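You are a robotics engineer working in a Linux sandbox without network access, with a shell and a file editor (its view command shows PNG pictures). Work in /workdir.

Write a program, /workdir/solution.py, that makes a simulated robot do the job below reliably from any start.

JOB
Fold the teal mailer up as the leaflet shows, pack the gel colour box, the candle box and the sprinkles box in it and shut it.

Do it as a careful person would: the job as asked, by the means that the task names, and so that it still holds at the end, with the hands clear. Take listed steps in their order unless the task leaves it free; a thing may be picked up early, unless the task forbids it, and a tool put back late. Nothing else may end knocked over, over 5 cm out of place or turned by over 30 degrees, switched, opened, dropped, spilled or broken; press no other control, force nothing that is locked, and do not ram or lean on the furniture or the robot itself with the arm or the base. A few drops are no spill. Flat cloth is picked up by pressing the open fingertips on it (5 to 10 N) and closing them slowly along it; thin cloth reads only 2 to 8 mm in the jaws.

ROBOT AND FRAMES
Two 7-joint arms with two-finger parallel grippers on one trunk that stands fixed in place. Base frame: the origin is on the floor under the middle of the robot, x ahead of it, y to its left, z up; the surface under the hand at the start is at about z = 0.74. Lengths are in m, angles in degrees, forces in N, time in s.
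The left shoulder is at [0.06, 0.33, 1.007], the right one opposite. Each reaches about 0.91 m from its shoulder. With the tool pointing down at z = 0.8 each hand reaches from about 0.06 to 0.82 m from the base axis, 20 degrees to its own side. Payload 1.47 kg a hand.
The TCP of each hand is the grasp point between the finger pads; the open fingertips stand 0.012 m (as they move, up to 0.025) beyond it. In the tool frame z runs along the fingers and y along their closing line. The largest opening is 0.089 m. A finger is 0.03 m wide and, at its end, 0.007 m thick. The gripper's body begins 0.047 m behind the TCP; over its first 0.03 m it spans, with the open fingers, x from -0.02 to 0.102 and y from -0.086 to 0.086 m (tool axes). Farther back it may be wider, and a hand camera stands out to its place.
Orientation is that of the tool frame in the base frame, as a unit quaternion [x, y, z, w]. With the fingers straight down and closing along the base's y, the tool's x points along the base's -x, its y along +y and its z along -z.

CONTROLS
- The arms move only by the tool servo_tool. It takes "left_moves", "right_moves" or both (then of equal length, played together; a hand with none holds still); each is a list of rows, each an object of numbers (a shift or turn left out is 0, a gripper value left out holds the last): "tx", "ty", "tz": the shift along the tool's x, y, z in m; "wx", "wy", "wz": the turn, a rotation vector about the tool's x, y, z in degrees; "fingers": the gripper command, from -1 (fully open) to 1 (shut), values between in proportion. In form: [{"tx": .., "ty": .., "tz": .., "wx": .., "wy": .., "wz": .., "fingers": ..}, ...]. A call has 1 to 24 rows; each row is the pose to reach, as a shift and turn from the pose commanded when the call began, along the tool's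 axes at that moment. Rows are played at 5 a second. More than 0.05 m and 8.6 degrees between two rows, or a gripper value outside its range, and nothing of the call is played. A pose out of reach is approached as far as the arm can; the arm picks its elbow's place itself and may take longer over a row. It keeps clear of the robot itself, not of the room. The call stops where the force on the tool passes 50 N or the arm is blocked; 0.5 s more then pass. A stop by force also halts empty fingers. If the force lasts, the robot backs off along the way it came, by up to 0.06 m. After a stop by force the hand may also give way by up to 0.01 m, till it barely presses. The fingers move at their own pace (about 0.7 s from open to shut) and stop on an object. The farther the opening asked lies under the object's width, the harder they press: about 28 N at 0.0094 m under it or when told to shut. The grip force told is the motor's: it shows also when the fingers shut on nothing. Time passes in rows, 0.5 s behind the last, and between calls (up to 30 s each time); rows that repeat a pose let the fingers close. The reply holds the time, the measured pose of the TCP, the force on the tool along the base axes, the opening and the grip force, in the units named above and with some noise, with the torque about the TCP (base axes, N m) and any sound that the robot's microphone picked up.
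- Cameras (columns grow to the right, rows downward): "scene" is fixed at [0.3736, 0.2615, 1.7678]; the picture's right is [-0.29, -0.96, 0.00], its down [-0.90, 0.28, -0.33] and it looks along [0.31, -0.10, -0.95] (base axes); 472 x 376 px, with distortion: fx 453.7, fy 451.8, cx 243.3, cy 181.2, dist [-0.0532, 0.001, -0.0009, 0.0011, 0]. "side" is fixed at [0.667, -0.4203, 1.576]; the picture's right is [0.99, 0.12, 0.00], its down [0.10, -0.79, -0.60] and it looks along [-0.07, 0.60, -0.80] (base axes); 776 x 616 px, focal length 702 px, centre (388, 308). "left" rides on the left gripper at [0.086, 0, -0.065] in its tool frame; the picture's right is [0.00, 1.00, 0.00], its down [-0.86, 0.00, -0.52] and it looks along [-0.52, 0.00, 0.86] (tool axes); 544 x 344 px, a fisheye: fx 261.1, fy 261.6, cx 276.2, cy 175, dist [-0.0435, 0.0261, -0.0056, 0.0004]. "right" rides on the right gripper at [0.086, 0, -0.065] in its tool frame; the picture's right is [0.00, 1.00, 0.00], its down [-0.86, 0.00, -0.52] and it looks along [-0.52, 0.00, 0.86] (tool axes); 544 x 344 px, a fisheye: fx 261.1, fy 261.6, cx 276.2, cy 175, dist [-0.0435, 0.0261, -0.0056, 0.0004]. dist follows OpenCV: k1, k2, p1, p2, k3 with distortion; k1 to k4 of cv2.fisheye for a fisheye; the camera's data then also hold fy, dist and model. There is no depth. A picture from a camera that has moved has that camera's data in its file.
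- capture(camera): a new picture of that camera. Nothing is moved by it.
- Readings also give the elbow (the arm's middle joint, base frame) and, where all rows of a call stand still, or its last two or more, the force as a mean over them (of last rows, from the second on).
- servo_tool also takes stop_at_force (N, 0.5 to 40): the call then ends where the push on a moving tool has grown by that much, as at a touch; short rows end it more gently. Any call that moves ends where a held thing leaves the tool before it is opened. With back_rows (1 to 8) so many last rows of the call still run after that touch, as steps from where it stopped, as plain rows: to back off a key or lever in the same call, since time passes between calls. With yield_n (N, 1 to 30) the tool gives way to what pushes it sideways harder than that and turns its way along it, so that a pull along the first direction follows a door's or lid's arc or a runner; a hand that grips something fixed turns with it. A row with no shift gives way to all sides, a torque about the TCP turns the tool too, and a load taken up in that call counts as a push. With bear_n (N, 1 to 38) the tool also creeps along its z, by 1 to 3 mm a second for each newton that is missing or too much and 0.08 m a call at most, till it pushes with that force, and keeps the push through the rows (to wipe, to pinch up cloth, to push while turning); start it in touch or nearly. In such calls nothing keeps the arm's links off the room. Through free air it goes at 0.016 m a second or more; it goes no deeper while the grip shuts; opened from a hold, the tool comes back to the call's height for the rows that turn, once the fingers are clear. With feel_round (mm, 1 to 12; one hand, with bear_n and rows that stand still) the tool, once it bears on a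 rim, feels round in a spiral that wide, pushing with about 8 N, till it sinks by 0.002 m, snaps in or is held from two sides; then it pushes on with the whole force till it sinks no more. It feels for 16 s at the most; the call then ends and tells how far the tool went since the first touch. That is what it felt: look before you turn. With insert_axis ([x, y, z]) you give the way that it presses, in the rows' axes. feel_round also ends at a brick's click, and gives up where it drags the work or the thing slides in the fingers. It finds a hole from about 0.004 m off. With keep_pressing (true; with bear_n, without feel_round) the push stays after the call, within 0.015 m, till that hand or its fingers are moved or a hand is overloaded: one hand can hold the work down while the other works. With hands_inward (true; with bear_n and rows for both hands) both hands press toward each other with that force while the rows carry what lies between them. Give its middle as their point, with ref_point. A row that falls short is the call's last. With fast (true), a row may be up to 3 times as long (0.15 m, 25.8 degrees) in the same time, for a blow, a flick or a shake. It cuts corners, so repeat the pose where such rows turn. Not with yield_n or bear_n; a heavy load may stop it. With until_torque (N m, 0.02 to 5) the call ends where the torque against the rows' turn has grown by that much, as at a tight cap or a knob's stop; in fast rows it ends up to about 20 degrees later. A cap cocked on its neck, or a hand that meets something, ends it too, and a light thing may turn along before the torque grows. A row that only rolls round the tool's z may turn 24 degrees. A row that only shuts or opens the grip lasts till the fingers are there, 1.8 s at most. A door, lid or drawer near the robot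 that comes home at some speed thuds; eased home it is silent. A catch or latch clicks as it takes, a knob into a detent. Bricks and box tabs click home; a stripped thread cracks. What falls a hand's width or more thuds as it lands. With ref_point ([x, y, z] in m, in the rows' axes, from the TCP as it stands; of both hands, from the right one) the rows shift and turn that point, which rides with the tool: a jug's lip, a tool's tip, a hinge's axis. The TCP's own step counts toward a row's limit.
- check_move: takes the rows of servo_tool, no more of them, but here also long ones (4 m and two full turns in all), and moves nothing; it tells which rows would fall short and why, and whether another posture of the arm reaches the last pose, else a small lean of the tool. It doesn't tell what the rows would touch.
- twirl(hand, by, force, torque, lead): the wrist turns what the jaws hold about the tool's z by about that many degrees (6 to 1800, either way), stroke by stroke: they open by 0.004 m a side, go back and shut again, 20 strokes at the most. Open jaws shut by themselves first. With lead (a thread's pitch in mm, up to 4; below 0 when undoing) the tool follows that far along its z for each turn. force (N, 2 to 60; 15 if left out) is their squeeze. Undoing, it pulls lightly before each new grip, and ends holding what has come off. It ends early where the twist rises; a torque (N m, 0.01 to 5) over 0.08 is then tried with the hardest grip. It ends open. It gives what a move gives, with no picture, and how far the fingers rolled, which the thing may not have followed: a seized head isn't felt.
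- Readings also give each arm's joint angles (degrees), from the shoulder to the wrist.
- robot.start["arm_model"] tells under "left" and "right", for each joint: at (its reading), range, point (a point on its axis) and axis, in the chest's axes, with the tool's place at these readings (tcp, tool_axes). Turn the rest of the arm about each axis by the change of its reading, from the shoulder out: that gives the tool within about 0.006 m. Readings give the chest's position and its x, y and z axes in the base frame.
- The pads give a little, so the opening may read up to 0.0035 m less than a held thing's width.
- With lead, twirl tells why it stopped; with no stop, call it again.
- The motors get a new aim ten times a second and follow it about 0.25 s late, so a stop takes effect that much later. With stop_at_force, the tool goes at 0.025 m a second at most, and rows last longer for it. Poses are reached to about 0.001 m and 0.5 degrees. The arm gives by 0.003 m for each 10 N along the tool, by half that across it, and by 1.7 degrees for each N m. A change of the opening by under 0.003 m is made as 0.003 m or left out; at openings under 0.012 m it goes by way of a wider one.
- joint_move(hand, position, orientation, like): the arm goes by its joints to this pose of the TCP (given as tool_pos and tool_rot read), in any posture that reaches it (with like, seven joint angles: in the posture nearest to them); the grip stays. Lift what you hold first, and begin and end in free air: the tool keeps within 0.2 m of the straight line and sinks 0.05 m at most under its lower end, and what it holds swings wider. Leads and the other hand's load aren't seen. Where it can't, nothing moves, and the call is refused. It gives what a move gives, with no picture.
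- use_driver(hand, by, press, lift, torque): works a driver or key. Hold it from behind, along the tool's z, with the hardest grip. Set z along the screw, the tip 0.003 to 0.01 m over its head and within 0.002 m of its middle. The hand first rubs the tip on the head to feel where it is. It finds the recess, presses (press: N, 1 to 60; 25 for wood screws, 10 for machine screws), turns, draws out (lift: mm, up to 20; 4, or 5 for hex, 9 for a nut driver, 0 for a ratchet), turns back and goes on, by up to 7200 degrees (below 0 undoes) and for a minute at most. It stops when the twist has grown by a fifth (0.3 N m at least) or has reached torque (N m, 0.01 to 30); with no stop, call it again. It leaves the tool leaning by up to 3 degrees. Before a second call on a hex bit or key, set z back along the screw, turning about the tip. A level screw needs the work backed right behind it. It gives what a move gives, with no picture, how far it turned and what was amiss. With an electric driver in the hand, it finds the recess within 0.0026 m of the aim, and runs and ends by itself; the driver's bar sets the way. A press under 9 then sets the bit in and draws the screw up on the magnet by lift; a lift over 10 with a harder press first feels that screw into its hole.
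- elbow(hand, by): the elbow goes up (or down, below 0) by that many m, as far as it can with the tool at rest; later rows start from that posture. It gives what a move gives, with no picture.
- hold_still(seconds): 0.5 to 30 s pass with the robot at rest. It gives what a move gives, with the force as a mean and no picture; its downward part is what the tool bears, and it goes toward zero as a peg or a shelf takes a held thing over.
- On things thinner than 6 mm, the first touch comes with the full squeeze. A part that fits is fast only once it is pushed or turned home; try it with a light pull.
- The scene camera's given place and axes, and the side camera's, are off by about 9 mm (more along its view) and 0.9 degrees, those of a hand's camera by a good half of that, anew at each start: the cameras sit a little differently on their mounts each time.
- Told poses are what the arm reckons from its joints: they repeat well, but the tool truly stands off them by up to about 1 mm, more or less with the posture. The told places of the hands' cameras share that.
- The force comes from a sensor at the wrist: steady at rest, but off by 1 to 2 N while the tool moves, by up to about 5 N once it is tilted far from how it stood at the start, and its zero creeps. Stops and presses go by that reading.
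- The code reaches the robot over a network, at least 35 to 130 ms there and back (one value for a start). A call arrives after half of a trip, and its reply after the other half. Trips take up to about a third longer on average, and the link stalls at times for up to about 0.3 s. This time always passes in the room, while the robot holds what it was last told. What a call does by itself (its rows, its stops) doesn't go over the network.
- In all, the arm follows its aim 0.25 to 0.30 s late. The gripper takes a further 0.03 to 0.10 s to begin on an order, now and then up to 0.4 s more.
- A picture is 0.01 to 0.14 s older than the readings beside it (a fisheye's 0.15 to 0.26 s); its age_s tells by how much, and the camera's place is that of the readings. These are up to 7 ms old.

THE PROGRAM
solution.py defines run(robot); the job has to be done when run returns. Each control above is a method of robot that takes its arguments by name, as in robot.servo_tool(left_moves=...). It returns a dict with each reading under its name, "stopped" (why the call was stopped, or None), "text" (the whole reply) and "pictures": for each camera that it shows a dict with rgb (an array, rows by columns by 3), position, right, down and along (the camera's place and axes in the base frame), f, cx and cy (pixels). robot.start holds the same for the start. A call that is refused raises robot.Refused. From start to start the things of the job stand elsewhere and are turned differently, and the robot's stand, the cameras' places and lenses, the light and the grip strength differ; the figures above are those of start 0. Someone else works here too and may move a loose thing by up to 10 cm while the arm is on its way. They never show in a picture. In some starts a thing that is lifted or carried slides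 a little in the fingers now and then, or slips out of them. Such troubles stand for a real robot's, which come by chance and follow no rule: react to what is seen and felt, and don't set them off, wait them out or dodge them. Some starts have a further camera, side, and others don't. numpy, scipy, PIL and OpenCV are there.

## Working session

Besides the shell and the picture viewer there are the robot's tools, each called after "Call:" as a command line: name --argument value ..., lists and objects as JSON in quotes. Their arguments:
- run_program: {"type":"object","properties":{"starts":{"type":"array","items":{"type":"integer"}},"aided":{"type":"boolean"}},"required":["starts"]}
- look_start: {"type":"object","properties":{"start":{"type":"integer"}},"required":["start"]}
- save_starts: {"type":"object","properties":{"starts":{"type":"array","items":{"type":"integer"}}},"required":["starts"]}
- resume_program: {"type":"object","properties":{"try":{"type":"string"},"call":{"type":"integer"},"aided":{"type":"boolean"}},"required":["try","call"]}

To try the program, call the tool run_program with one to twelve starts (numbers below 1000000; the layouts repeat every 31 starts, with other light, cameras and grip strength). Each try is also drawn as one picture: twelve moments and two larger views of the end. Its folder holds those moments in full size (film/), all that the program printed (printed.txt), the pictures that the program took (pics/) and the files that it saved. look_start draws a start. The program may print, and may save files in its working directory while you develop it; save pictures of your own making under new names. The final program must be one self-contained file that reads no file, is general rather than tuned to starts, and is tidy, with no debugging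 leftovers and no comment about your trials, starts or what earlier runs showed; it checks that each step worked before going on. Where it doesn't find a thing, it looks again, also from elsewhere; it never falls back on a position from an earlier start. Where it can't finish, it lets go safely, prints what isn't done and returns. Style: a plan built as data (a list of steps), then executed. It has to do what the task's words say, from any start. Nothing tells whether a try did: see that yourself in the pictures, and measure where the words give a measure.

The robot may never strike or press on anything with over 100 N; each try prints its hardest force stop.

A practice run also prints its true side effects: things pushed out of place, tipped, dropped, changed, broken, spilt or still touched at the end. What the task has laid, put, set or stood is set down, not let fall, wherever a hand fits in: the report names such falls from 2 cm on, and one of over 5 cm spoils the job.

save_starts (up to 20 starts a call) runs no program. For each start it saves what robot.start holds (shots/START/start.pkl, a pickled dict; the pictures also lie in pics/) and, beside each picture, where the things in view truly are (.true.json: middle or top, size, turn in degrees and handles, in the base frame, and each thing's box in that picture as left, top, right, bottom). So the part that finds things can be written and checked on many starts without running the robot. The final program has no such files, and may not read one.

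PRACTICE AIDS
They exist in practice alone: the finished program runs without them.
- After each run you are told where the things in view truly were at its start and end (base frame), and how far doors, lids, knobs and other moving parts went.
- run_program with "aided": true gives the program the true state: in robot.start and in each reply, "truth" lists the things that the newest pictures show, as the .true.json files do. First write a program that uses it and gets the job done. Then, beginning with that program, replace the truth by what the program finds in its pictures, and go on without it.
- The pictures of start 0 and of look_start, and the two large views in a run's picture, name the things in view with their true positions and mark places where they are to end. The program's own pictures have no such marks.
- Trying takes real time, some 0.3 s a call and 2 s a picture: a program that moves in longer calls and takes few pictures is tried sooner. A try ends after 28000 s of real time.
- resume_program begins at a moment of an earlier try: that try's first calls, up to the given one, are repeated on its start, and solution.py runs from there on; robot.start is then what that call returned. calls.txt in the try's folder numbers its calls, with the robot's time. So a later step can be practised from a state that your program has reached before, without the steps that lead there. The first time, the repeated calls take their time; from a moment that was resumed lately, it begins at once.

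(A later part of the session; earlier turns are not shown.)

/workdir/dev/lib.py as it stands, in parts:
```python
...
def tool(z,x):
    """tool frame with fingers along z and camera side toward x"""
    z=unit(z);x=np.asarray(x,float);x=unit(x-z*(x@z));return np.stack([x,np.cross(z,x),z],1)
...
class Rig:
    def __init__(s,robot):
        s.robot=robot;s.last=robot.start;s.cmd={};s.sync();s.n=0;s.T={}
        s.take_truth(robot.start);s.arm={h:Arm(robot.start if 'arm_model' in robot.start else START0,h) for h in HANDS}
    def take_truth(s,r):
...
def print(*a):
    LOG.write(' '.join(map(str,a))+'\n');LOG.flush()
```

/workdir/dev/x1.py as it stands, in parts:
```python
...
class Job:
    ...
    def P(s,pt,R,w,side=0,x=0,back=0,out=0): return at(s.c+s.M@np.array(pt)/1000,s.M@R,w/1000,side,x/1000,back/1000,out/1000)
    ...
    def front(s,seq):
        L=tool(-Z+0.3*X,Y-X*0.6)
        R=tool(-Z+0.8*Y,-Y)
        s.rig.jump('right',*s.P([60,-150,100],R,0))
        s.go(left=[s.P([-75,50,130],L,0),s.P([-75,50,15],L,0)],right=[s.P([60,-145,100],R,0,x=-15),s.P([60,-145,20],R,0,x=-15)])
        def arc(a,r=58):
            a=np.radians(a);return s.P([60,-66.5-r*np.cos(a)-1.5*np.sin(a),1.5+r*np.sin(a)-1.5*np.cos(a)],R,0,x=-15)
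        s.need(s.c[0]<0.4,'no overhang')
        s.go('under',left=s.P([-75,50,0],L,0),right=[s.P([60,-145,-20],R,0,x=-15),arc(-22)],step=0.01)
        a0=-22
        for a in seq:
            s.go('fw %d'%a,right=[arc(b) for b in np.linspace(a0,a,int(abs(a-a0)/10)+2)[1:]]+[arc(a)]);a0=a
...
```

Call:
run_program --starts '[14,45,76,107]' --aided true

```text
start 14: the program ran to its end; ended at 20 s after 10 calls; force stops 0; side effects: prize box is still touched; picture: runs/017_start14/film.png
truly, at the start (base frame, m): teal mailer middle [0.506, 0.13, 0.741], turned -87.0 degrees; gel colour box middle [0.45, -0.387, 0.757], turned 148.0 degrees; teal mailer inside top [0.51, 0.13, 0.743], turned -87.0 degrees; candle box middle [0.552, -0.234, 0.757], turned 149.0 degrees; sprinkles box middle [0.501, -0.31, 0.758], turned 142.0 degrees; black slate board middle [0.501, -0.31, 0.744], turned 146.0 degrees; teal mailer front wall middle [0.406, 0.124, 0.741], turned to 0.0 degrees (shut 90.0, open 0.0); teal mailer right front ear middle [0.415, -0.011, 0.741], turned to -0.0 degrees (shut 90.0, open 0.0); teal mailer right outer wall middle [0.515, -0.012, 0.741], turned to 0.0 degrees (shut 90.0, open 0.0); teal mailer back wall middle [0.607, 0.136, 0.741], turned to -0.0 degrees (shut 90.0, open 0.0); teal mailer left front ear middle [0.399, 0.259, 0.741], turned to -0.0 degrees (shut 90.0, open 0.0); teal mailer right wall top middle [0.517, -0.05, 0.741], turned to 0.0 degrees (shut 90.0, open 0.0); teal mailer left outer wall middle [0.498, 0.272, 0.741], turned to 0.0 degrees (shut 90.0, open 0.0); teal mailer right back ear middle [0.613, 0.001, 0.741], turned to 0.0 degrees (shut 90.0, open 0.0); teal mailer right inner wall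 middle [0.519, -0.086, 0.741], turned to 0.0 degrees (shut 90.0, open 0.0); teal mailer left wall top middle [0.495, 0.309, 0.741], turned to 0.0 degrees (shut 90.0, open 0.0)
truly, at the end (base frame, m): teal mailer middle [0.389, 0.124, 0.741], turned -87.0 degrees; gel colour box middle [0.45, -0.387, 0.757], turned 148.0 degrees; teal mailer inside top [0.393, 0.125, 0.743], turned -87.0 degrees; candle box middle [0.552, -0.234, 0.757], turned 149.0 degrees; sprinkles box middle [0.501, -0.31, 0.758], turned 142.0 degrees; teal mailer left back ear middle [0.482, 0.264, 0.742], turned to 0.0 degrees (shut 90.0, open 0.0); teal mailer left outer wall middle [0.382, 0.267, 0.742], turned to 0.0 degrees (shut 90.0, open 0.0); teal mailer front wall middle [0.289, 0.119, 0.742], turned to -0.0 degrees (shut 90.0, open 0.0); teal mailer back wall middle [0.49, 0.13, 0.742], turned to 0.0 degrees (shut 90.0, open 0.0); teal mailer right front ear middle [0.297, -0.016, 0.742], turned to 0.1 degrees (shut 90.0, open 0.0); teal mailer left wall top middle [0.38, 0.304, 0.742], turned to -0.0 degrees (shut 90.0, open 0.0); teal mailer left inner wall middle [0.378, 0.341, 0.742], turned to 0.0 degrees (shut 90.0, open 0.0); teal mailer left lid wing middle [0.583, 0.257, 0.742], turned to 0.0 degrees (shut 90.0, open 0.0); teal mailer left front ear middle [0.283, 0.254, 0.742], turned to 0.1 degrees (shut 90.0, open 0.0); teal mailer lid middle [0.589, 0.135, 0.742], turned to -0.0 degrees (shut 90.0, open 0.0); teal mailer right outer wall middle [0.397, -0.018, 0.742], turned to 0.0 degrees (shut 90.0, open 0.0)
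truly, parts that move: teal mailer front wall turns from 90 (shut) to 0 (open) degrees: 0 at the start, 0 to 0 on the way, -0 at the end; teal mailer right front ear turns from 90 (shut) to 0 (open) degrees: -0 at the start, -0 to 0.1 on the way, 0.1 at the end; teal mailer right outer wall turns from 90 (shut) to 0 (open) degrees: 0 at the start, 0 to 0 on the way, 0 at the end; teal mailer back wall turns from 90 (shut) to 0 (open) degrees: -0 at the start, -0 to -0 on the way, 0 at the end; teal mailer left front ear turns from 90 (shut) to 0 (open) degrees: -0 at the start, -0 to 0.1 on the way, 0.1 at the end; teal mailer right wall top turns from 90 (shut) to 0 (open) degrees: 0 at the start, 0 to 0 on the way, -0 at the end; teal mailer left outer wall turns from 90 (shut) to 0 (open) degrees: 0 at the start, 0 to 0 on the way, 0 at the end; teal mailer right back ear turns from 90 (shut) to 0 (open) degrees: 0 at the start, 0 to 0 on the way, 0 at the end

start 45: the program ran to its end; ended at 20 s after 10 calls; force stops 0; side effects: none; picture: runs/017_start45/film.png
truly, at the start (base frame, m): teal mailer middle [0.506, 0.13, 0.741], turned -87.0 degrees; gel colour box middle [0.45, -0.386, 0.757], turned 148.0 degrees; teal mailer inside top [0.51, 0.13, 0.743], turned -87.0 degrees; candle box middle [0.552, -0.233, 0.757], turned 149.0 degrees; sprinkles box middle [0.501, -0.31, 0.758], turned 142.0 degrees; teal mailer right front ear middle [0.415, -0.011, 0.741], turned to -0.0 degrees (shut 90.0, open 0.0); teal mailer front wall middle [0.406, 0.124, 0.741], turned to 0.0 degrees (shut 90.0, open 0.0); black slate board middle [0.501, -0.31, 0.744], turned 146.0 degrees; teal mailer right outer wall middle [0.515, -0.012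, 0.741], turned to 0.0 degrees (shut 90.0, open 0.0); teal mailer right inner wall middle [0.519, -0.086, 0.741], turned to 0.0 degrees (shut 90.0, open 0.0); teal mailer right wall top middle [0.517, -0.049, 0.741], turned to 0.0 degrees (shut 90.0, open 0.0); teal mailer left front ear middle [0.399, 0.259, 0.741], turned to -0.0 degrees (shut 90.0, open 0.0); teal mailer right back ear middle [0.613, 0.001, 0.741], turned to 0.0 degrees (shut 90.0, open 0.0); teal mailer back wall middle [0.607, 0.136, 0.741], turned to -0.0 degrees (shut 90.0, open 0.0); teal mailer left outer wall middle [0.498, 0.272, 0.741], turned to 0.0 degrees (shut 90.0, open 0.0); teal mailer left wall top middle [0.495, 0.31, 0.741], turned to 0.0 degrees (shut 90.0, open 0.0)
truly, at the end (base frame, m): teal mailer middle [0.388, 0.124, 0.742], turned -87.0 degrees; gel colour box middle [0.45, -0.386, 0.757], turned 148.0 degrees; teal mailer inside top [0.392, 0.124, 0.743], turned -87.0 degrees; candle box middle [0.552, -0.233, 0.757], turned 149.0 degrees; sprinkles box middle [0.501, -0.31, 0.758], turned 142.0 degrees; teal mailer left back ear middle [0.48, 0.264, 0.742], turned to 0.1 degrees (shut 90.0, open 0.0); teal mailer left outer wall middle [0.38, 0.266, 0.742], turned to 0.1 degrees (shut 90.0, open 0.0); teal mailer front wall middle [0.288, 0.118, 0.741], turned to 0.0 degrees (shut 90.0, open 0.0); teal mailer back wall middle [0.489, 0.13, 0.742], turned to -0.0 degrees (shut 90.0, open 0.0); teal mailer right front ear middle [0.297, -0.016, 0.742], turned to 0.1 degrees (shut 90.0, open 0.0); teal mailer left wall top middle [0.378, 0.304, 0.742], turned to -0.0 degrees (shut 90.0, open 0.0); teal mailer left inner wall middle [0.376, 0.34, 0.742], turned to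 0.0 degrees (shut 90.0, open 0.0); teal mailer left lid wing middle [0.582, 0.258, 0.742], turned to 0.0 degrees (shut 90.0, open 0.0); teal mailer left front ear middle [0.282, 0.253, 0.742], turned to 0.0 degrees (shut 90.0, open 0.0); teal mailer lid middle [0.588, 0.135, 0.742], turned to -0.0 degrees (shut 90.0, open 0.0); teal mailer right outer wall middle [0.397, -0.018, 0.742], turned to 0.0 degrees (shut 90.0, open 0.0)
truly, parts that move: teal mailer right front ear turns from 90 (shut) to 0 (open) degrees: -0 at the start, -0 to 0.1 on the way, 0.1 at the end; teal mailer front wall turns from 90 (shut) to 0 (open) degrees: 0 at the start, 0 to 0 on the way, 0 at the end; teal mailer right outer wall turns from 90 (shut) to 0 (open) degrees: 0 at the start, 0 to 0 on the way, 0 at the end; teal mailer right inner wall turns from 90 (shut) to 0 (open) degrees: 0 at the start, 0 to 0 on the way, 0 at the end; teal mailer right wall top turns from 90 (shut) to 0 (open) degrees: 0 at the start, 0 to 0 on the way, -0 at the end; teal mailer left front ear turns from 90 (shut) to 0 (open) degrees: -0 at the start, -0 to -0 on the way, 0 at the end; teal mailer right back ear turns from 90 (shut) to 0 (open) degrees: 0 at the start, 0 to 0 on the way, 0 at the end; teal mailer back wall turns from 90 (shut) to 0 (open) degrees: -0 at the start, -0 to -0 on the way, -0 at the end

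start 76: the program ran to its end; ended at 20 s after 9 calls; force stops 0; side effects: prize box is still touched; picture: runs/017_start76/film.png
truly, at the start (base frame, m): teal mailer middle [0.506, 0.13, 0.741], turned -87.0 degrees; gel colour box middle [0.45, -0.386, 0.757], turned 148.0 degrees; teal mailer inside top [0.51, 0.13, 0.743], turned -87.0 degrees; candle box middle [0.552, -0.233, 0.757], turned 149.0 degrees; sprinkles box middle [0.501, -0.31, 0.758], turned 142.0 degrees; teal mailer front wall middle [0.406, 0.124, 0.741], turned to 0.0 degrees (shut 90.0, open 0.0); teal mailer right front ear middle [0.415, -0.011, 0.741], turned to -0.0 degrees (shut 90.0, open 0.0); teal mailer right outer wall middle [0.515, -0.012, 0.741], turned to 0.0 degrees (shut 90.0, open 0.0); teal mailer back wall middle [0.607, 0.136, 0.741], turned to -0.0 degrees (shut 90.0, open 0.0); teal mailer right wall top middle [0.517, -0.049, 0.741], turned to 0.0 degrees (shut 90.0, open 0.0); teal mailer left front ear middle [0.399, 0.259, 0.741], turned to -0.0 degrees (shut 90.0, open 0.0); teal mailer left outer wall middle [0.498, 0.272, 0.741], turned to 0.0 degrees (shut 90.0, open 0.0); teal mailer right back ear middle [0.613, 0.001, 0.741], turned to 0.0 degrees (shut 90.0, open 0.0); teal mailer right inner wall middle [0.519, -0.086, 0.741], turned to 0.0 degrees (shut 90.0, open 0.0); teal mailer left wall top middle [0.495, 0.31, 0.741], turned to 0.0 degrees (shut 90.0, open 0.0); teal mailer left back ear middle [0.597, 0.271, 0.741], turned to 0.0 degrees (shut 90.0, open 0.0)
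truly, at the end (base frame, m): teal mailer middle [0.511, 0.097, 0.741], turned -86.0 degrees; gel colour box middle [0.45, -0.387, 0.757], turned 148.0 degrees; teal mailer inside top [0.515, 0.098, 0.743], turned -86.0 degrees; candle box middle [0.552, -0.233, 0.757], turned 149.0 degrees; sprinkles box middle [0.501, -0.31, 0.758], turned 142.0 degrees; teal mailer left inner wall middle [0.496, 0.313, 0.742], turned to 0.2 degrees (shut 90.0, open 0.0); teal mailer left wall top middle [0.498, 0.277, 0.742], turned to 0.1 degrees (shut 90.0, open 0.0); teal mailer front wall middle [0.411, 0.09, 0.742], turned to 0.2 degrees (shut 90.0, open 0.0); teal mailer back wall middle [0.612, 0.105, 0.742], turned to 0.0 degrees (shut 90.0, open 0.0); teal mailer right outer wall middle [0.522, -0.045, 0.742], turned to 0.0 degrees (shut 90.0, open 0.0); teal mailer left outer wall middle [0.501, 0.239, 0.741], turned to 0.0 degrees (shut 90.0, open 0.0); teal mailer right front ear middle [0.422, -0.044, 0.742], turned to 0.2 degrees (shut 90.0, open 0.0); teal mailer right back ear middle [0.62, -0.03, 0.742], turned to 0.2 degrees (shut 90.0, open 0.0); teal mailer right wall top middle [0.524, -0.082, 0.742], turned to -0.0 degrees (shut 90.0, open 0.0); teal mailer left back ear middle [0.601, 0.239, 0.742], turned to 0.2 degrees (shut 90.0, open 0.0); teal mailer left front ear middle [0.403, 0.225, 0.742], turned to 0.2 degrees (shut 90.0, open 0.0)
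truly, parts that move: teal mailer front wall turns from 90 (shut) to 0 (open) degrees: 0 at the start, 0 to 0.2 on the way, 0.2 at the end; teal mailer right front ear turns from 90 (shut) to 0 (open) degrees: -0 at the start, -0 to 0.2 on the way, 0.2 at the end; teal mailer right outer wall turns from 90 (shut) to 0 (open) degrees: 0 at the start, 0 to 0 on the way, 0 at the end; teal mailer back wall turns from 90 (shut) to 0 (open) degrees: -0 at the start, -0 to -0 on the way, 0 at the end; teal mailer right wall top turns from 90 (shut) to 0 (open) degrees: 0 at the start, 0 to 0 on the way, -0 at the end; teal mailer left front ear turns from 90 (shut) to 0 (open) degrees: -0 at the start, -0 to 0.2 on the way, 0.2 at the end; teal mailer left outer wall turns from 90 (shut) to 0 (open) degrees: 0 at the start, 0 to 6.2 on the way, 0 at the end; teal mailer right back ear turns from 90 (shut) to 0 (open) degrees: 0 at the start, 0 to 0.2 on the way, 0.2 at the end

start 107: the program ran to its end; ended at 21 s after 9 calls; force stops 0; side effects: prize box is still touched; picture: runs/017_start107/film.png
truly, at the start (base frame, m): teal mailer middle [0.506, 0.13, 0.741], turned -87.0 degrees; gel colour box middle [0.45, -0.387, 0.757], turned 148.0 degrees; teal mailer inside top [0.51, 0.13, 0.743], turned -87.0 degrees; candle box middle [0.552, -0.234, 0.757], turned 149.0 degrees; sprinkles box middle [0.501, -0.31, 0.758], turned 142.0 degrees; black slate board middle [0.501, -0.31, 0.744], turned 146.0 degrees; teal mailer front wall middle [0.406, 0.124, 0.741], turned to 0.0 degrees (shut 90.0, open 0.0); teal mailer right front ear middle [0.415, -0.011, 0.741], turned to -0.0 degrees (shut 90.0, open 0.0); teal mailer right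 outer wall middle [0.515, -0.012, 0.741], turned to 0.0 degrees (shut 90.0, open 0.0); teal mailer right wall top middle [0.517, -0.05, 0.741], turned to 0.0 degrees (shut 90.0, open 0.0); teal mailer left front ear middle [0.399, 0.259, 0.741], turned to -0.0 degrees (shut 90.0, open 0.0); teal mailer right inner wall middle [0.519, -0.086, 0.741], turned to 0.0 degrees (shut 90.0, open 0.0); teal mailer left outer wall middle [0.498, 0.272, 0.741], turned to 0.0 degrees (shut 90.0, open 0.0); teal mailer back wall middle [0.607, 0.136, 0.741], turned to -0.0 degrees (shut 90.0, open 0.0); teal mailer right back ear middle [0.613, 0.001, 0.741], turned to 0.0 degrees (shut 90.0, open 0.0); teal mailer left wall top middle [0.495, 0.309, 0.741], turned to 0.0 degrees (shut 90.0, open 0.0)
truly, at the end (base frame, m): teal mailer middle [0.507, 0.13, 0.741], turned -87.0 degrees; gel colour box middle [0.45, -0.387, 0.757], turned 148.0 degrees; teal mailer inside top [0.511, 0.13, 0.743], turned -87.0 degrees; candle box middle [0.552, -0.234, 0.757], turned 149.0 degrees; sprinkles box middle [0.501, -0.31, 0.758], turned 142.0 degrees; teal mailer left lid wing middle [0.701, 0.263, 0.742], turned to 1.1 degrees (shut 90.0, open 0.0); teal mailer back wall middle [0.608, 0.135, 0.741], turned to 0.0 degrees (shut 90.0, open 0.0); teal mailer front wall middle [0.407, 0.125, 0.742], turned to 0.1 degrees (shut 90.0, open 0.0); teal mailer right outer wall middle [0.514, -0.012, 0.742], turned to 0.0 degrees (shut 90.0, open 0.0); teal mailer left back ear middle [0.599, 0.27, 0.742], turned to 0.0 degrees (shut 90.0, open 0.0); teal mailer right back ear middle [0.613, 0.0, 0.742], turned to 0.0 degrees (shut 90.0, open 0.0); teal mailer right front ear middle [0.415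, -0.01, 0.742], turned to 0.0 degrees (shut 90.0, open 0.0); teal mailer lid middle [0.706, 0.14, 0.741], turned to -0.0 degrees (shut 90.0, open 0.0); teal mailer right wall top middle [0.516, -0.05, 0.742], turned to -0.0 degrees (shut 90.0, open 0.0); teal mailer tuck flap middle [0.801, 0.145, 0.742], turned to -0.0 degrees (shut 90.0, open 0.0); teal mailer left outer wall middle [0.5, 0.272, 0.741], turned to 0.0 degrees (shut 90.0, open 0.0)
truly, parts that move: teal mailer front wall turns from 90 (shut) to 0 (open) degrees: 0 at the start, 0 to 0.1 on the way, 0.1 at the end; teal mailer right front ear turns from 90 (shut) to 0 (open) degrees: -0 at the start, -0 to -0 on the way, 0 at the end; teal mailer right outer wall turns from 90 (shut) to 0 (open) degrees: 0 at the start, 0 to 0 on the way, 0 at the end; teal mailer right wall top turns from 90 (shut) to 0 (open) degrees: 0 at the start, 0 to 0 on the way, -0 at the end; teal mailer left front ear turns from 90 (shut) to 0 (open) degrees: -0 at the start, -0 to -0 on the way, -0 at the end; teal mailer right inner wall turns from 90 (shut) to 0 (open) degrees: 0 at the start, 0 to 0 on the way, 0 at the end; teal mailer left outer wall turns from 90 (shut) to 0 (open) degrees: 0 at the start, 0 to 0 on the way, 0 at the end; teal mailer back wall turns from 90 (shut) to 0 (open) degrees: -0 at the start, -0 to -0 on the way, 0 at the end
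```

```bash
cd /workdir/dev; for d in $(./last 4); do echo == $d; grep -v ^jump $d/log.txt | cut -c1-190; done
```

```text
== /workdir/runs/017_start14/
#4 t10 dn | m [506 130 741] -87.0 0 |  | FL [-0.1 -0.6  2.1] FR [-0.  -0.9  2.3]
#5 t12 shove | m [392 125 741] -87.0 0 |  | FL [-0.1  1.7  2.4] FR [0.3 1.5 3.3]
SHORT ["right hand out of reach, approached as far as the arm can: row 3 (row 3: the arm would meet the robot's body; short by 0.012 m and 0.0 degrees)"]
#9 t20 under | m [389 124 741] -87.0 0 |  | FL [-0.5 -1.5  3.5] FR [-0.3 -1.3  0.8]
abort short
== /workdir/runs/017_start45/
#4 t10 dn | m [506 130 741] -87.0 0 |  | FL [ 0.1 -0.4  1.7] FR [ 0.3 -0.1  0.9]
#5 t12 shove | m [393 125 742] -87.0 0 |  | FL [0.1 2.8 3.3] FR [0.2 1.5 2.5]
SHORT ["right hand out of reach, approached as far as the arm can: row 2 (row 2: the arm would meet the robot's body; short by 0.004 m and 0.0 degrees)"]
#9 t20 under | m [388 124 742] -87.0 0 |  | FL [-0.2 -0.1 -0.3] FR [0.2 0.1 0. ]
abort short
== /workdir/runs/017_start76/
#4 t12 ready | m [507 131 741] -87.0 0 |  | FL [ 0.2 -0.6  3.1] FR [ 2.6 -3.3  9.4]
#5 t14 push | m [507 131 741] -87.0 0 |  | FL [-4.5  0.6  1.7] FR [ 2.4 -3.   9.4]
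#6 t16 arc | m [508 128 741] -86.0 0 | liw=7 low=6 lwt=8 | FL [-2.1  1.  -2. ] FR [ 2.4 -0.8  9.1]
#7 t18 in | m [510 107 741] -86.0 0 | liw=8 low=1 lwt=8 | FL [-5.2  1.9 -1.7] FR [ 2.2 -1.3 10.1]
#8 t20 pinch | m [511  97 741] -86.0 0 |  | FL [ 0.8  1.3 -2.4] FR [ 2.9 -2.  10.5]
width 0.0
abort no pinch
== /workdir/runs/017_start107/
#4 t12 ready | m [507 130 741] -87.0 0 |  | FL [-0.4  1.6  2.6] FR [ 3.1 -3.2 11.2]
#5 t14 push | m [507 130 741] -87.0 0 |  | FL [-3.9 -0.3  4.3] FR [ 2.9 -3.3 11.1]
#6 t16 arc | m [507 130 741] -87.0 0 | llw=1 | FL [-0.1  0.1 -0.2] FR [ 2.4 -2.  10.5]
#7 t19 in | m [507 130 741] -87.0 0 | llw=1 | FL [-0.3  0.4 -0.4] FR [ 2.4 -2.  10.4]
#8 t21 pinch | m [507 130 741] -87.0 0 | llw=1 | FL [-0.1  0.5 -0.1] FR [ 2.4 -2.  10.4]
width 0.0
abort no pinch
```

```bash
cd /workdir/dev; python3 - <<'E'
s=open('x1.py').read()
s=s.replace("R=tool(-Z+0.8*Y,-Y)","R=tool(-Z+0.9*Y,Y)").replace("x=-15)","x=15)")
s=s.replace("s.P([-75,50,0],L,0)","s.P([-75,0,-2],L,0)").replace("[-75,50,","[-75,0,")
s=s.replace("L=tool(-Z+0.3*X,Y-X*0.6)","L=tool(-Z+0.4*X,Y-X*0.6)")
open('x1.py','w').write(s)
import pickle
st=pickle.load(open('/workdir/shots/14/start.pkl','rb'))
print(st['arm_model']['left']['range'],st['arm_model']['right']['range'])
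E
./mk x1.py; python3 fake.py 14 45
```

```text
[[-175.0, 175.0], [-116.0, 118.0], [-175.0, 175.0], [-3.0, 181.0], [-175.0, 175.0], [-95.0, 178.0], [-175.0, 175.0]] [[-175.0, 175.0], [-116.0, 118.0], [-175.0, 175.0], [-3.0, 181.0], [-175.0, 175.0], [-95.0, 178.0], [-175.0, 175.0]]
14 time 53 calls 23
45 time 43 calls 21
```

Call:
run_program --starts '[14,45]' --aided true

```text
start 14: the program ran to its end; ended at 53 s after 23 calls; force stops 0; side effects: prize box is still touched; picture: runs/018_start14/film.png
truly, at the start (base frame, m): teal mailer middle [0.506, 0.13, 0.741], turned -87.0 degrees; gel colour box middle [0.45, -0.387, 0.757], turned 148.0 degrees; teal mailer inside top [0.51, 0.13, 0.743], turned -87.0 degrees; candle box middle [0.552, -0.234, 0.757], turned 149.0 degrees; sprinkles box middle [0.501, -0.31, 0.758], turned 142.0 degrees; black slate board middle [0.501, -0.31, 0.744], turned 146.0 degrees; teal mailer front wall middle [0.406, 0.124, 0.741], turned to 0.0 degrees (shut 90.0, open 0.0); teal mailer right front ear middle [0.415, -0.011, 0.741], turned to -0.0 degrees (shut 90.0, open 0.0); teal mailer right outer wall middle [0.515, -0.012, 0.741], turned to 0.0 degrees (shut 90.0, open 0.0); teal mailer back wall middle [0.607, 0.136, 0.741], turned to -0.0 degrees (shut 90.0, open 0.0); teal mailer left front ear middle [0.399, 0.259, 0.741], turned to -0.0 degrees (shut 90.0, open 0.0); teal mailer right wall top middle [0.517, -0.05, 0.741], turned to 0.0 degrees (shut 90.0, open 0.0); teal mailer left outer wall middle [0.498, 0.272, 0.741], turned to 0.0 degrees (shut 90.0, open 0.0); teal mailer right back ear middle [0.613, 0.001, 0.741], turned to 0.0 degrees (shut 90.0, open 0.0); teal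 mailer right inner wall middle [0.519, -0.086, 0.741], turned to 0.0 degrees (shut 90.0, open 0.0); teal mailer left wall top middle [0.495, 0.309, 0.741], turned to 0.0 degrees (shut 90.0, open 0.0)
truly, at the end (base frame, m): teal mailer middle [0.399, 0.123, 0.741], turned -85.0 degrees; gel colour box middle [0.45, -0.387, 0.757], turned 148.0 degrees; teal mailer inside top [0.403, 0.123, 0.743], turned -85.0 degrees; candle box middle [0.552, -0.234, 0.757], turned 149.0 degrees; sprinkles box middle [0.501, -0.31, 0.758], turned 142.0 degrees; teal mailer left outer wall middle [0.385, 0.265, 0.742], turned to 0.7 degrees (shut 90.0, open 0.0); teal mailer front wall middle [0.301, 0.114, 0.754], turned to 21.5 degrees (shut 90.0, open 0.0); teal mailer right front ear middle [0.315, -0.02, 0.754], turned to 0.0 degrees (shut 90.0, open 0.0); teal mailer left wall top middle [0.382, 0.302, 0.742], turned to -0.0 degrees (shut 90.0, open 0.0); teal mailer left front ear middle [0.29, 0.248, 0.753], turned to -0.0 degrees (shut 90.0, open 0.0); teal mailer left back ear middle [0.485, 0.267, 0.742], turned to 1.3 degrees (shut 90.0, open 0.0); teal mailer left inner wall middle [0.378, 0.339, 0.743], turned to 0.0 degrees (shut 90.0, open 0.0); teal mailer back wall middle [0.499, 0.133, 0.742], turned to 0.0 degrees (shut 90.0, open 0.0); teal mailer right outer wall middle [0.412, -0.019, 0.742], turned to 0.0 degrees (shut 90.0, open 0.0); teal mailer right wall top middle [0.416, -0.056, 0.742], turned to -0.0 degrees (shut 90.0, open 0.0); teal mailer right inner wall middle [0.419, -0.093, 0.742], turned to 0.0 degrees (shut 90.0, open 0.0)
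truly, parts that move: teal mailer front wall turns from 90 (shut) to 0 (open) degrees: 0 at the start, 0 to 48.5 on the way, 21.5 at the end; teal mailer right front ear turns from 90 (shut) to 0 (open) degrees: -0 at the start, -0 to -0 on the way, 0 at the end; teal mailer right outer wall turns from 90 (shut) to 0 (open) degrees: 0 at the start, -0.1 to 0 on the way, 0 at the end; teal mailer back wall turns from 90 (shut) to 0 (open) degrees: -0 at the start, -0 to 0.1 on the way, 0 at the end; teal mailer left front ear turns from 90 (shut) to 0 (open) degrees: -0 at the start, -0 to 1.9 on the way, -0 at the end; teal mailer right wall top turns from 90 (shut) to 0 (open) degrees: 0 at the start, 0 to 0 on the way, -0 at the end; teal mailer left outer wall turns from 90 (shut) to 0 (open) degrees: 0 at the start, 0 to 3.4 on the way, 0.7 at the end; teal mailer right back ear turns from 90 (shut) to 0 (open) degrees: 0 at the start, 0 to 0 on the way, 0 at the end

start 45: the program ran to its end; ended at 42 s after 21 calls; force stops 0; side effects: prize box is still touched; prize box right front ear is still touched; picture: runs/018_start45/film.png
truly, at the start (base frame, m): teal mailer middle [0.506, 0.13, 0.741], turned -87.0 degrees; gel colour box middle [0.45, -0.386, 0.757], turned 148.0 degrees; teal mailer inside top [0.51, 0.13, 0.743], turned -87.0 degrees; candle box middle [0.552, -0.233, 0.757], turned 149.0 degrees; sprinkles box middle [0.501, -0.31, 0.758], turned 142.0 degrees; teal mailer right front ear middle [0.415, -0.011, 0.741], turned to -0.0 degrees (shut 90.0, open 0.0); teal mailer front wall middle [0.406, 0.124, 0.741], turned to 0.0 degrees (shut 90.0, open 0.0); black slate board middle [0.501, -0.31, 0.744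], turned 146.0 degrees; teal mailer right outer wall middle [0.515, -0.012, 0.741], turned to 0.0 degrees (shut 90.0, open 0.0); teal mailer right inner wall middle [0.519, -0.086, 0.741], turned to 0.0 degrees (shut 90.0, open 0.0); teal mailer right wall top middle [0.517, -0.049, 0.741], turned to 0.0 degrees (shut 90.0, open 0.0); teal mailer left front ear middle [0.399, 0.259, 0.741], turned to -0.0 degrees (shut 90.0, open 0.0); teal mailer right back ear middle [0.613, 0.001, 0.741], turned to 0.0 degrees (shut 90.0, open 0.0); teal mailer back wall middle [0.607, 0.136, 0.741], turned to -0.0 degrees (shut 90.0, open 0.0); teal mailer left outer wall middle [0.498, 0.272, 0.741], turned to 0.0 degrees (shut 90.0, open 0.0); teal mailer left wall top middle [0.495, 0.31, 0.741], turned to 0.0 degrees (shut 90.0, open 0.0)
truly, at the end (base frame, m): teal mailer middle [0.403, 0.122, 0.741], turned -81.0 degrees; gel colour box middle [0.45, -0.386, 0.757], turned 148.0 degrees; teal mailer inside top [0.407, 0.123, 0.743], turned -81.0 degrees; candle box middle [0.552, -0.233, 0.757], turned 149.0 degrees; sprinkles box middle [0.501, -0.31, 0.758], turned 142.0 degrees; teal mailer right front ear middle [0.354, 0.007, 0.786], turned to 85.8 degrees (shut 90.0, open 0.0); teal mailer left outer wall middle [0.382, 0.263, 0.742], turned to 0.4 degrees (shut 90.0, open 0.0); teal mailer right outer wall middle [0.425, -0.018, 0.742], turned to 0.0 degrees (shut 90.0, open 0.0); teal mailer right wall top middle [0.43, -0.055, 0.742], turned to -0.0 degrees (shut 90.0, open 0.0); teal mailer left wall top middle [0.376, 0.3, 0.742], turned to -0.0 degrees (shut 90.0, open 0.0); teal mailer left front ear middle [0.296, 0.243, 0.766], turned to 0.3 degrees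 (shut 90.0, open 0.0); teal mailer left back ear middle [0.481, 0.271, 0.742], turned to 1.3 degrees (shut 90.0, open 0.0); teal mailer right inner wall middle [0.436, -0.092, 0.742], turned to 0.0 degrees (shut 90.0, open 0.0); teal mailer front wall middle [0.315, 0.109, 0.766], turned to 47.6 degrees (shut 90.0, open 0.0); teal mailer left inner wall middle [0.371, 0.337, 0.742], turned to 0.0 degrees (shut 90.0, open 0.0); teal mailer back wall middle [0.503, 0.138, 0.741], turned to 0.0 degrees (shut 90.0, open 0.0)
truly, parts that move: teal mailer right front ear turns from 90 (shut) to 0 (open) degrees: -0 at the start, -0 to 130.6 on the way, 85.8 at the end; teal mailer front wall turns from 90 (shut) to 0 (open) degrees: 0 at the start, 0 to 103.9 on the way, 47.6 at the end; teal mailer right outer wall turns from 90 (shut) to 0 (open) degrees: 0 at the start, 0 to 0.1 on the way, 0 at the end; teal mailer right inner wall turns from 90 (shut) to 0 (open) degrees: 0 at the start, 0 to 0 on the way, 0 at the end; teal mailer right wall top turns from 90 (shut) to 0 (open) degrees: 0 at the start, 0 to 0 on the way, -0 at the end; teal mailer left front ear turns from 90 (shut) to 0 (open) degrees: -0 at the start, -0 to 0.3 on the way, 0.3 at the end; teal mailer right back ear turns from 90 (shut) to 0 (open) degrees: 0 at the start, 0 to 0 on the way, 0 at the end; teal mailer back wall turns from 90 (shut) to 0 (open) degrees: -0 at the start, -0 to -0 on the way, 0 at the end
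```

```bash
cd /workdir/dev; for d in $(./last 2); do echo == $d; grep -v ^jump $d/log.txt | cut -c1-190; done
```

```text
== /workdir/runs/018_start14/
#4 t10 dn | m [506 130 741] -87.0 0 |  | FL [-0.3 -0.4  1.7] FR [-0.7  0.3  0.1]
#5 t12 shove | m [392 124 741] -87.0 0 |  | FL [0.8 1.5 2.6] FR [-0.6  1.4  2.8]
#9 t21 under | m [390 124 741] -87.0 0 |  | FL [-2.2 -9.  23.3] FR [-0.3 -1.3  0.4]
#10 t22 fw 10 | m [393 123 743] -86.0 1 | fw=11 | FL [-0.9 -4.7 18.8] FR [ 1.4 -3.4 -2.5]
#11 t24 fw 20 | m [395 123 747] -86.0 3 | fw=14 lbe=3 lfe=2 llw=2 low=3 | FL [-1.  -4.9 21.1] FR [ 1.1 -3.2 -3.4]
#12 t25 fw 30 | m [397 123 748] -85.0 3 | fw=21 lbe=3 lfe=2 llw=2 low=3 | FL [-0.8 -3.4 20.6] FR [ 2.5 -4.3 -2.7]
#13 t26 fw 40 | m [397 123 747] -85.0 3 | fw=30 lbe=3 lfe=1 llw=2 low=3 | FL [-0.5 -2.5 19.7] FR [ 1.6 -4.4 -2.8]
#14 t28 fw 60 | m [399 123 744] -85.0 1 | fw=48 lbe=2 llw=1 low=2 | FL [-0.3 -0.4 17. ] FR [ 2.3 -4.5 -1.5]
#15 t29 fw 25 | m [399 123 741] -85.0 0 | fw=22 lbe=1 llw=1 | FL [-0.1  0.2 15.6] FR [-0.5 -1.5  0.6]
#16 t31 fw 90 | m [399 123 741] -85.0 0 | fw=22 lbe=1 | FL [-0.1  0.2 15.7] FR [-0.4 -1.1  0.8]
#17 t33 fw 50 | m [399 123 741] -85.0 0 | fw=22 lbe=1 llw=1 | FL [ 0.   0.2 15.6] FR [-0.5 -0.8  0.5]
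#18 t36 fw 120 | m [399 123 741] -85.0 0 | fw=22 lbe=1 | FL [-0.1  0.2 15.7] FR [-0.3 -1.   0.7]
#19 t38 fw 70 | m [399 123 741] -85.0 0 | fw=22 lbe=1 llw=1 | FL [-0.1  0.2 15.5] FR [-0.5 -1.1  0.9]
#20 t40 fw 140 | m [399 123 741] -85.0 0 | fw=22 lbe=1 | FL [-0.2  0.2 15.6] FR [-0.3 -1.2  0.6]
#21 t42 fw 90 | m [399 123 741] -85.0 0 | fw=22 lbe=1 | FL [-0.2  0.3 15.7] FR [-0.1 -1.1  0.7]
#22 t53 wait | m [399 123 741] -85.0 0 | fw=22 lbe=1 | FL [-0.2  0.2 15.6] FR [-0.4 -1.1  0.7]
== /workdir/runs/018_start45/
#4 t10 dn | m [506 130 741] -87.0 0 |  | FL [-0.  -0.1  0.3] FR [ 0.3 -0.4  1.8]
#5 t12 shove | m [392 124 742] -87.0 0 |  | FL [-0.   1.3  2.6] FR [0.5 1.4 3.1]
#9 t21 under | m [389 124 741] -87.0 0 |  | FL [-2.2 -8.7 21.2] FR [ 0.2 -0.  -0.2]
#10 t25 fw 125 | m [403 122 741] -82.0 0 | fw=104 lbe=1 | FL [ 0.6  2.3 13.2] FR [-0.5 -3.6  1.4]
#11 t27 fw 75 | m [403 122 741] -81.0 0 | fw=59 lbe=1 llw=1 | FL [ 0.7  2.2 13.3] FR [ 0.3 -0.3 -0.2]
#15 t33 ear 30 | m [403 122 741] -81.0 0 | fw=74 lbe=1 rfe=21 | FL [ 0.3  1.9 13.6] FR [ 1.7 -1.5  0.8]
#16 t35 ear 60 | m [403 122 741] -81.0 0 | fw=76 lbe=1 rfe=61 | FL [ 0.5  2.  13.4] FR [ 1.6 -1.5  0.9]
#17 t36 ear 90 | m [403 122 741] -81.0 0 | fw=58 lbe=1 rfe=102 | FL [ 0.4  2.1 13.2] FR [ 1.3 -0.4  0.4]
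#18 t38 ear 50 | m [403 122 741] -81.0 0 | fw=49 lbe=1 rfe=71 | FL [ 0.6  1.5 13.9] FR [ 0.3 -0.1 -0.2]
#19 t40 ear 120 | m [403 122 741] -81.0 0 | fw=48 lbe=1 rfe=131 | FL [ 0.6  1.9 12.9] FR [1.  0.3 0.2]
#20 t42 ear 70 | m [403 122 741] -81.0 0 | fw=48 lbe=1 rfe=86 | FL [ 0.4  1.8 13.6] FR [ 0.4 -0.1 -0.2]
```

```bash
cd /workdir; python3 - <<'E'
import json,glob
seen={}
for f in glob.glob('shots/*/pics/*.true.json'):
    for t in json.load(open(f))['things']:
        seen.setdefault(t['name'],t)
for n,t in seen.items(): print(n,{k:v for k,v in t.items() if k in('size','mass')})
print(seen['teal mailer left lid wing'])
E
```

```text
teal mailer {'size': [0.216, 0.133, 0.003]}
gel colour box {'size': [0.095, 0.05, 0.018]}
teal mailer inside {'size': [0.172, 0.106]}
candle box {'size': [0.09, 0.046, 0.019]}
sprinkles box {'size': [0.08, 0.052, 0.02]}
teal mailer front wall {}
black slate board {'size': [0.15, 0.28, 0.008]}
teal mailer back wall {}
teal mailer right outer wall {}
teal mailer right front ear {}
teal mailer right wall top {}
teal mailer right back ear {}
teal mailer left outer wall {}
teal mailer left front ear {}
teal mailer left back ear {}
teal mailer right inner wall {}
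teal mailer left wall top {}
teal mailer left inner wall {}
teal mailer left lid wing {}
teal mailer lid {}
teal mailer right lid wing {}
{'name': 'teal mailer left lid wing', 'centre': [0.512, 0.377, 0.741], 'handles': [[0.492, 0.398, 0.741]], 'moves': 'turns', 'axis': [0.33, 0.95, 0.0], 'pivot': [0.535, 0.366, 0.741], 'now': 0.0, 'shut_open': [90.0, 0.0], 'box': [186, 445, 300, 523]}
```

```bash
cd /workdir; ls runs/018_start45/pics runs/018_start45/film; cp runs/018_start45/pics/*21*side.png v/a.png 2>/dev/null || cp $(ls runs/018_start45/pics/*side.png | tail -1) v/a.png
```

```text
runs/018_start45/film:
00_0s.png
01_7s.png
02_7s.png
03_13s.png
04_19s.png
05_25s.png
06_25s.png
07_30s.png
08_36s.png
09_42s.png
10_42s.png
11_42s.png

runs/018_start45/pics:
000_left.json
000_left.png
000_right.json
000_right.png
000_scene.json
000_scene.png
000_side.json
000_side.png
028_side.json
028_side.png
```

View /workdir/v/a.png

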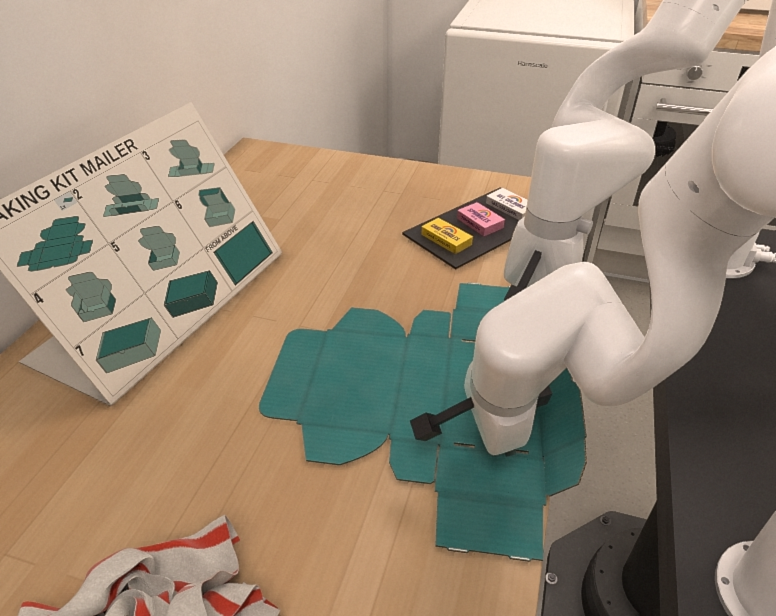

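```bash
cd /workdir/dev; cat e2.py; ls ../runs; for d in ../runs/01[123]_*; do echo == $d; cut -c1-150 $d/log.txt | tail -14; done
```

```text
def run(robot):
    rig=Rig(robot);c,M=mailer_frame(rig)
    W=lambda *p:c+M@np.array(p)
    X,Y,Z=M.T
    L=tool(-Z+0.3*X,-X)
    R=tool(-Z+0.042*Y,X)
    sd=-1 if R[:,1]@Y>0 else 1
    rig.jump('left',*at(W(-0.07,0.0,0.1),L,0.089)[:2])
    rig.jump('right',*at(W(0.04,-0.145,0.1),R,0.089,sd)[:2])
    def tip():
        p,Q=rig.pose('right');return M.T@(p+Q@[0,sd*0.0445,0.012]-c)*1000
    def rep(t): print(t,(M.T@rig.force('right')).round(1),tip().round(1),state(rig,'front wall','right front ear').split('FR')[0])
    A=lambda y,z:at(W(0.04,y,z),R,0.089,sd)
    def mv(y,z,**k):
        rig.go(right=[A(y,z)]*3,**k);rep('%.1f %.1f'%(y*1000,z*1000))
    rig.go(left=at(W(-0.07,0.0,0.012),L,0.089,x=0.015))
    rig.go(left=at(W(-0.07,0.0,-0.009),L,0.089,x=0.015),step=0.002)
    mv(-0.142,0.008);mv(-0.142,-0.001,step=0.003)
    def arc(a,r): 
        a=np.radians(a);return A(-0.0665-r*np.cos(a),-0.001+0.068*np.sin(a))
    fw=lambda:rig.T['teal mailer front wall']['now']
    for F in (7,10,5):
        c,M=mailer_frame(rig)
        mv(-0.138,0.01);z=0.0
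        while True:
            mv(-0.138,z,step=0.003)
            if rig.force('right')[2]>1: break
            z-=0.0005
        p,Q=rig.cmd['right']
        rig.go(right=[(p,Q)]*6+[(p+Z*h+Y*(0.068-np.sqrt(0.068**2-h*h)),Q) for h in np.arange(1,15)*0.0015],bear_n=F,insert_axis=list(R.T@Y));rep('lift')
        if fw()>10:
            p,Q=rig.cmd['right'];h0=0.021
            rig.go(right=[(p+Z*(h-h0)+Y*(np.sqrt(0.068**2-h0*h0)-np.sqrt(0.068**2-h*h)),Q) for h in h0+np.arange(1,15)*0.0015]);rep('lift2')
            break
    if fw()<10:
        mv(-0.142,0.02);mv(-0.142,-0.001,step=0.003)
        y=-0.134
        for i in range(10):
            mv(y,-0.001)
            if Y@rig.force('right')<-4.5: break
            y+=0.001
        h=0
        for i in range(12):
            f=-Y@rig.force('right');h2=h+0.0015+0.0003*i
            y+=np.clip((5-f)*0.0004,0,0.0015)+(h2*h2-h*h)/2/0.068;h=h2
            mv(y,h)
    if fw()<10: return
    h=0.04
    for a in (50,60,75,90,105,120,135,150):
        if a>=135: h=0.025
        y=-0.0665-h/np.tan(np.radians(a))-0.0015 if a>=90 else -0.0665-0.068*np.cos(np.radians(a))
        mv(y,h,step=0.005)
        mv(-0.125 if a<100 else -0.095,0.025 if a<100 else h,step=0.01)
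    for t in (2,10,30):
        rig.take_truth(robot.hold_still(seconds=t));print(t,state(rig,'front wall'))
    rig.pic('side')
003_start14
004_start14
005_start14
006_start14
007_start14
008_start14
009_start14
010_start14
011_start14
012_start14
013_start14
013_start30
015_start107
015_start14
015_start45
015_start76
016_start107
016_start14
016_start45
016_start76
017_start107
017_start14
017_start45
017_start76
018_start14
018_start45
== ../runs/011_start14
90 [-0.7 -1.1  0.2] [ 59.  -67.7  58. ] #20 m[0.47, 0.134, 0.741] y-86.0 t0 fw=0.1 rfe=0.0 FL[0.3, 0.4, 3.2] 
50 [-0.1 -0.7  0.7] [  59.6 -104.7   42.7] #21 m[0.47, 0.134, 0.741] y-86.0 t0 fw=0.1 rfe=0.0 FL[0.3, 0.4, 3.3] 
105 [-0.2 -1.3  0.5] [ 59.1 -52.8  55.7] #22 m[0.47, 0.134, 0.741] y-86.0 t0 fw=0.1 rfe=0.0 FL[0.3, 0.5, 3.3] 
60 [-0.5 -0.9  0.6] [ 59.3 -96.9  48.9] #23 m[0.47, 0.134, 0.741] y-86.0 t0 fw=0.1 rfe=0.0 FL[0.4, 0.4, 3.4] 
120 [-0.5 -1.2  0.5] [ 59.1 -38.4  50.1] #24 m[0.47, 0.134, 0.741] y-86.0 t0 fw=0.1 rfe=0.0 FL[0.3, 0.3, 3.4] 
70 [-1.  -1.   0.7] [ 59.5 -87.8  53.3] #25 m[0.47, 0.134, 0.741] y-86.0 t0 fw=0.1 rfe=0.0 FL[0.2, 0.4, 3.7] 
135 [-0.4 -1.2  0.5] [ 58.6 -26.2  41.9] #26 m[0.47, 0.134, 0.741] y-86.0 t0 fw=0.1 rfe=0.0 FL[0.3, 0.3, 3.4] 
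80 [-0.3 -1.1  0.7] [ 59.3 -78.   56.5] #27 m[0.47, 0.134, 0.741] y-86.0 t0 fw=0.1 rfe=0.0 FL[0.3, 0.3, 3.4] 
150 [-0.1 -0.8  1.1] [ 59.2 -16.7  29.7] #28 m[0.47, 0.134, 0.741] y-86.0 t0 fw=0.1 rfe=0.0 FL[0.3, 0.4, 3.5] 
90 [-0.2 -0.8  0.6] [ 59.  -67.7  57. ] #29 m[0.47, 0.134, 0.741] y-86.0 t0 fw=0.1 rfe=0.0 FL[0.3, 0.4, 3.4] 
2 #29 m[0.47, 0.134, 0.741] y-86.0 t0 fw=0.1 FL[0.3, 0.4, 3.4] FR[-0.8, 0.1, 0.6]
10 #29 m[0.47, 0.134, 0.741] y-86.0 t0 fw=0.1 FL[0.3, 0.4, 3.4] FR[-0.8, 0.1, 0.6]
30 #29 m[0.47, 0.134, 0.741] y-86.0 t0 fw=0.1 FL[0.3, 0.4, 3.4] FR[-0.8, 0.1, 0.6]
30 #29 m[0.47, 0.134, 0.741] y-86.0 t0 fw=0.1 FL[0.3, 0.4, 3.4] FR[-0.8, 0.1, 0.6]
== ../runs/012_start14
ready [-0.1  0.4  1.9] [  40.6 -141.6    0.2] #4 m[0.507, 0.13, 0.741] y-87.0 t0 fw=0.0 rfe=-0.0 FL[-4.6, 0.4, 14.7] 
arc [-0.3 -0.2 -0.1] [  41.  -100.7   51.3] #5 m[0.51, 0.13, 0.741] y-86.0 t0 fw=0.2 rfe=0.0 FL[-1.3, 0.6, 11.3] 
ready [ 0.9 -0.5  2.8] [  40.5 -141.5    0.2] #8 m[0.51, 0.13, 0.741] y-86.0 t0 fw=0.2 rfe=0.0 FL[-4.6, 1.1, 13.1] 
arc [-0.  -0.4  0.1] [  41.  -100.6   51.6] #9 m[0.514, 0.131, 0.741] y-85.0 t0 fw=0.0 rfe=0.0 FL[-0.6, 0.3, 11.3] 
ready [-0.4 -0.2  2.3] [  40.3 -141.3    0.1] #12 m[0.514, 0.131, 0.741] y-85.0 t0 fw=0.0 rfe=0.0 FL[-4.0, 1.3, 13.5] 
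arc [-0.3  0.  -0.1] [ 40.7 -95.   51.5] #13 m[0.52, 0.132, 0.741] y-84.0 t0 fw=0.0 rfe=0.0 FL[-0.2, 0.6, 10.4] 
ready [ 0.6 -0.8  3.6] [  40.8 -141.9   -0.2] #16 m[0.52, 0.132, 0.741] y-84.0 t0 fw=0.0 rfe=0.0 FL[-6.5, 1.8, 18.8] 
arc [-0.2  0.   0. ] [  40.9 -100.5   51.3] #17 m[0.525, 0.133, 0.741] y-83.0 t0 fw=0.0 rfe=0.0 FL[-1.7, 0.7, 16.0] 
ready [-0.  -0.1  2.4] [  41.  -141.3   -0. ] #20 m[0.525, 0.133, 0.741] y-83.0 t0 fw=0.0 rfe=0.0 FL[-2.9, 1.1, 10.0] 
arc [-0.5 -0.1  0.1] [ 40.8 -96.2  51.2] #21 m[0.53, 0.135, 0.741] y-82.0 t0 fw=0.0 rfe=0.0 FL[0.7, 0.7, 8.5] 
ready [-0.1 -0.6  2.5] [  40.3 -141.6    0. ] #24 m[0.53, 0.135, 0.741] y-82.0 t0 fw=0.1 rfe=0.0 FL[-3.9, 1.1, 10.5] 
arc [0.1 0.1 0.1] [ 41.1 -96.   51.3] #25 m[0.536, 0.136, 0.741] y-81.0 t0 fw=0.2 rfe=0.0 FL[0.7, 0.7, 8.0] 
== ../runs/013_start14
t0 1798078623.3309364
ready [1.6 0.6 1.4] [  29.9 -142.3    1.2] #4 m[0.506, 0.13, 0.741] y-87.0 t0 fw=0.0 rwt=-0.0 riw=0.0 FL[-3.0, 0.9, 8.0] 
down [1.9 1.1 4.3] [  29.8 -142.5    1.1] #5 m[0.506, 0.13, 0.741] y-87.0 t0 fw=0.0 rwt=-0.0 riw=0.0 FL[-1.4, -0.1, 7.7] 
push [ 1.5 -2.9  3.1] [  29.3 -134.1    1.2] #6 m[0.506, 0.13, 0.741] y-87.0 t0 fw=0.0 rwt=-0.0 riw=0.0 FL[-1.1, -0.1, 7.8] 
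arc [ 1.3  0.6 -0.8] [  30.2 -128.1   14.3] #7 m[0.509, 0.13, 0.741] y-86.0 t0 fw=0.4 rwt=-0.0 riw=0.0 FL[0.3, -0.3, 7.4] 
ready [1.9 1.  1.5] [  30.2 -142.     1. ] #10 m[0.509, 0.13, 0.741] y-86.0 t0 fw=0.4 rwt=-0.0 riw=0.0 FL[-5.2, 1.4, 15.1] 
down [1.8 1.1 3.5] [  30.  -142.8    0.7] #11 m[0.509, 0.13, 0.741] y-86.0 t0 fw=0.4 rwt=-0.0 riw=0.0 FL[-5.1, 1.2, 15.2] 
push [ 1.4 -3.9  3.5] [  29.2 -133.4    1.1] #12 m[0.51, 0.13, 0.741] y-86.0 t0 fw=0.2 rwt=-0.0 riw=0.0 FL[-3.2, 0.9, 14.2] 
arc [ 1.2  0.9 -0.4] [  31.1 -125.2   13.8] #13 m[0.514, 0.131, 0.741] y-85.0 t0 fw=0.0 rwt=0.0 riw=0.0 FL[-0.9, -0.1, 12.7] 
48.386358976364136 23.7
== ../runs/013_start30
t0 1798078623.4629154
ready [-0.7  0.3  4.5] [  -0.3 -257.8    1.8] #4 m[0.512, 0.165, 0.741] y-93.0 t0 row=0.0 rwt=-0.0 riw=-0.0 FL[-2.1, 0.1, 5.8] 
push [-0.6 -3.7  6.6] [   1.2 -250.3    1.8] #5 m[0.512, 0.165, 0.741] y-93.0 t0 row=-0.0 rwt=0.0 riw=-0.0 FL[-1.8, 0.1, 5.4] 
arc [ 0.6 -2.9  0.2] [   0.1 -246.7   14.7] #6 m[0.512, 0.166, 0.741] y-93.0 t0 row=3.1 rwt=2.3 riw=2.1 FL[-0.8, 0.9, 7.2] 
arc [ 1.  -3.9  1.6] [   0.5 -227.3   59.7] #7 m[0.512, 0.167, 0.741] y-93.0 t0 row=9.2 rwt=17.3 riw=15.0 FL[-0.1, 1.5, 7.3] 
27.372962713241577 14.5
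```

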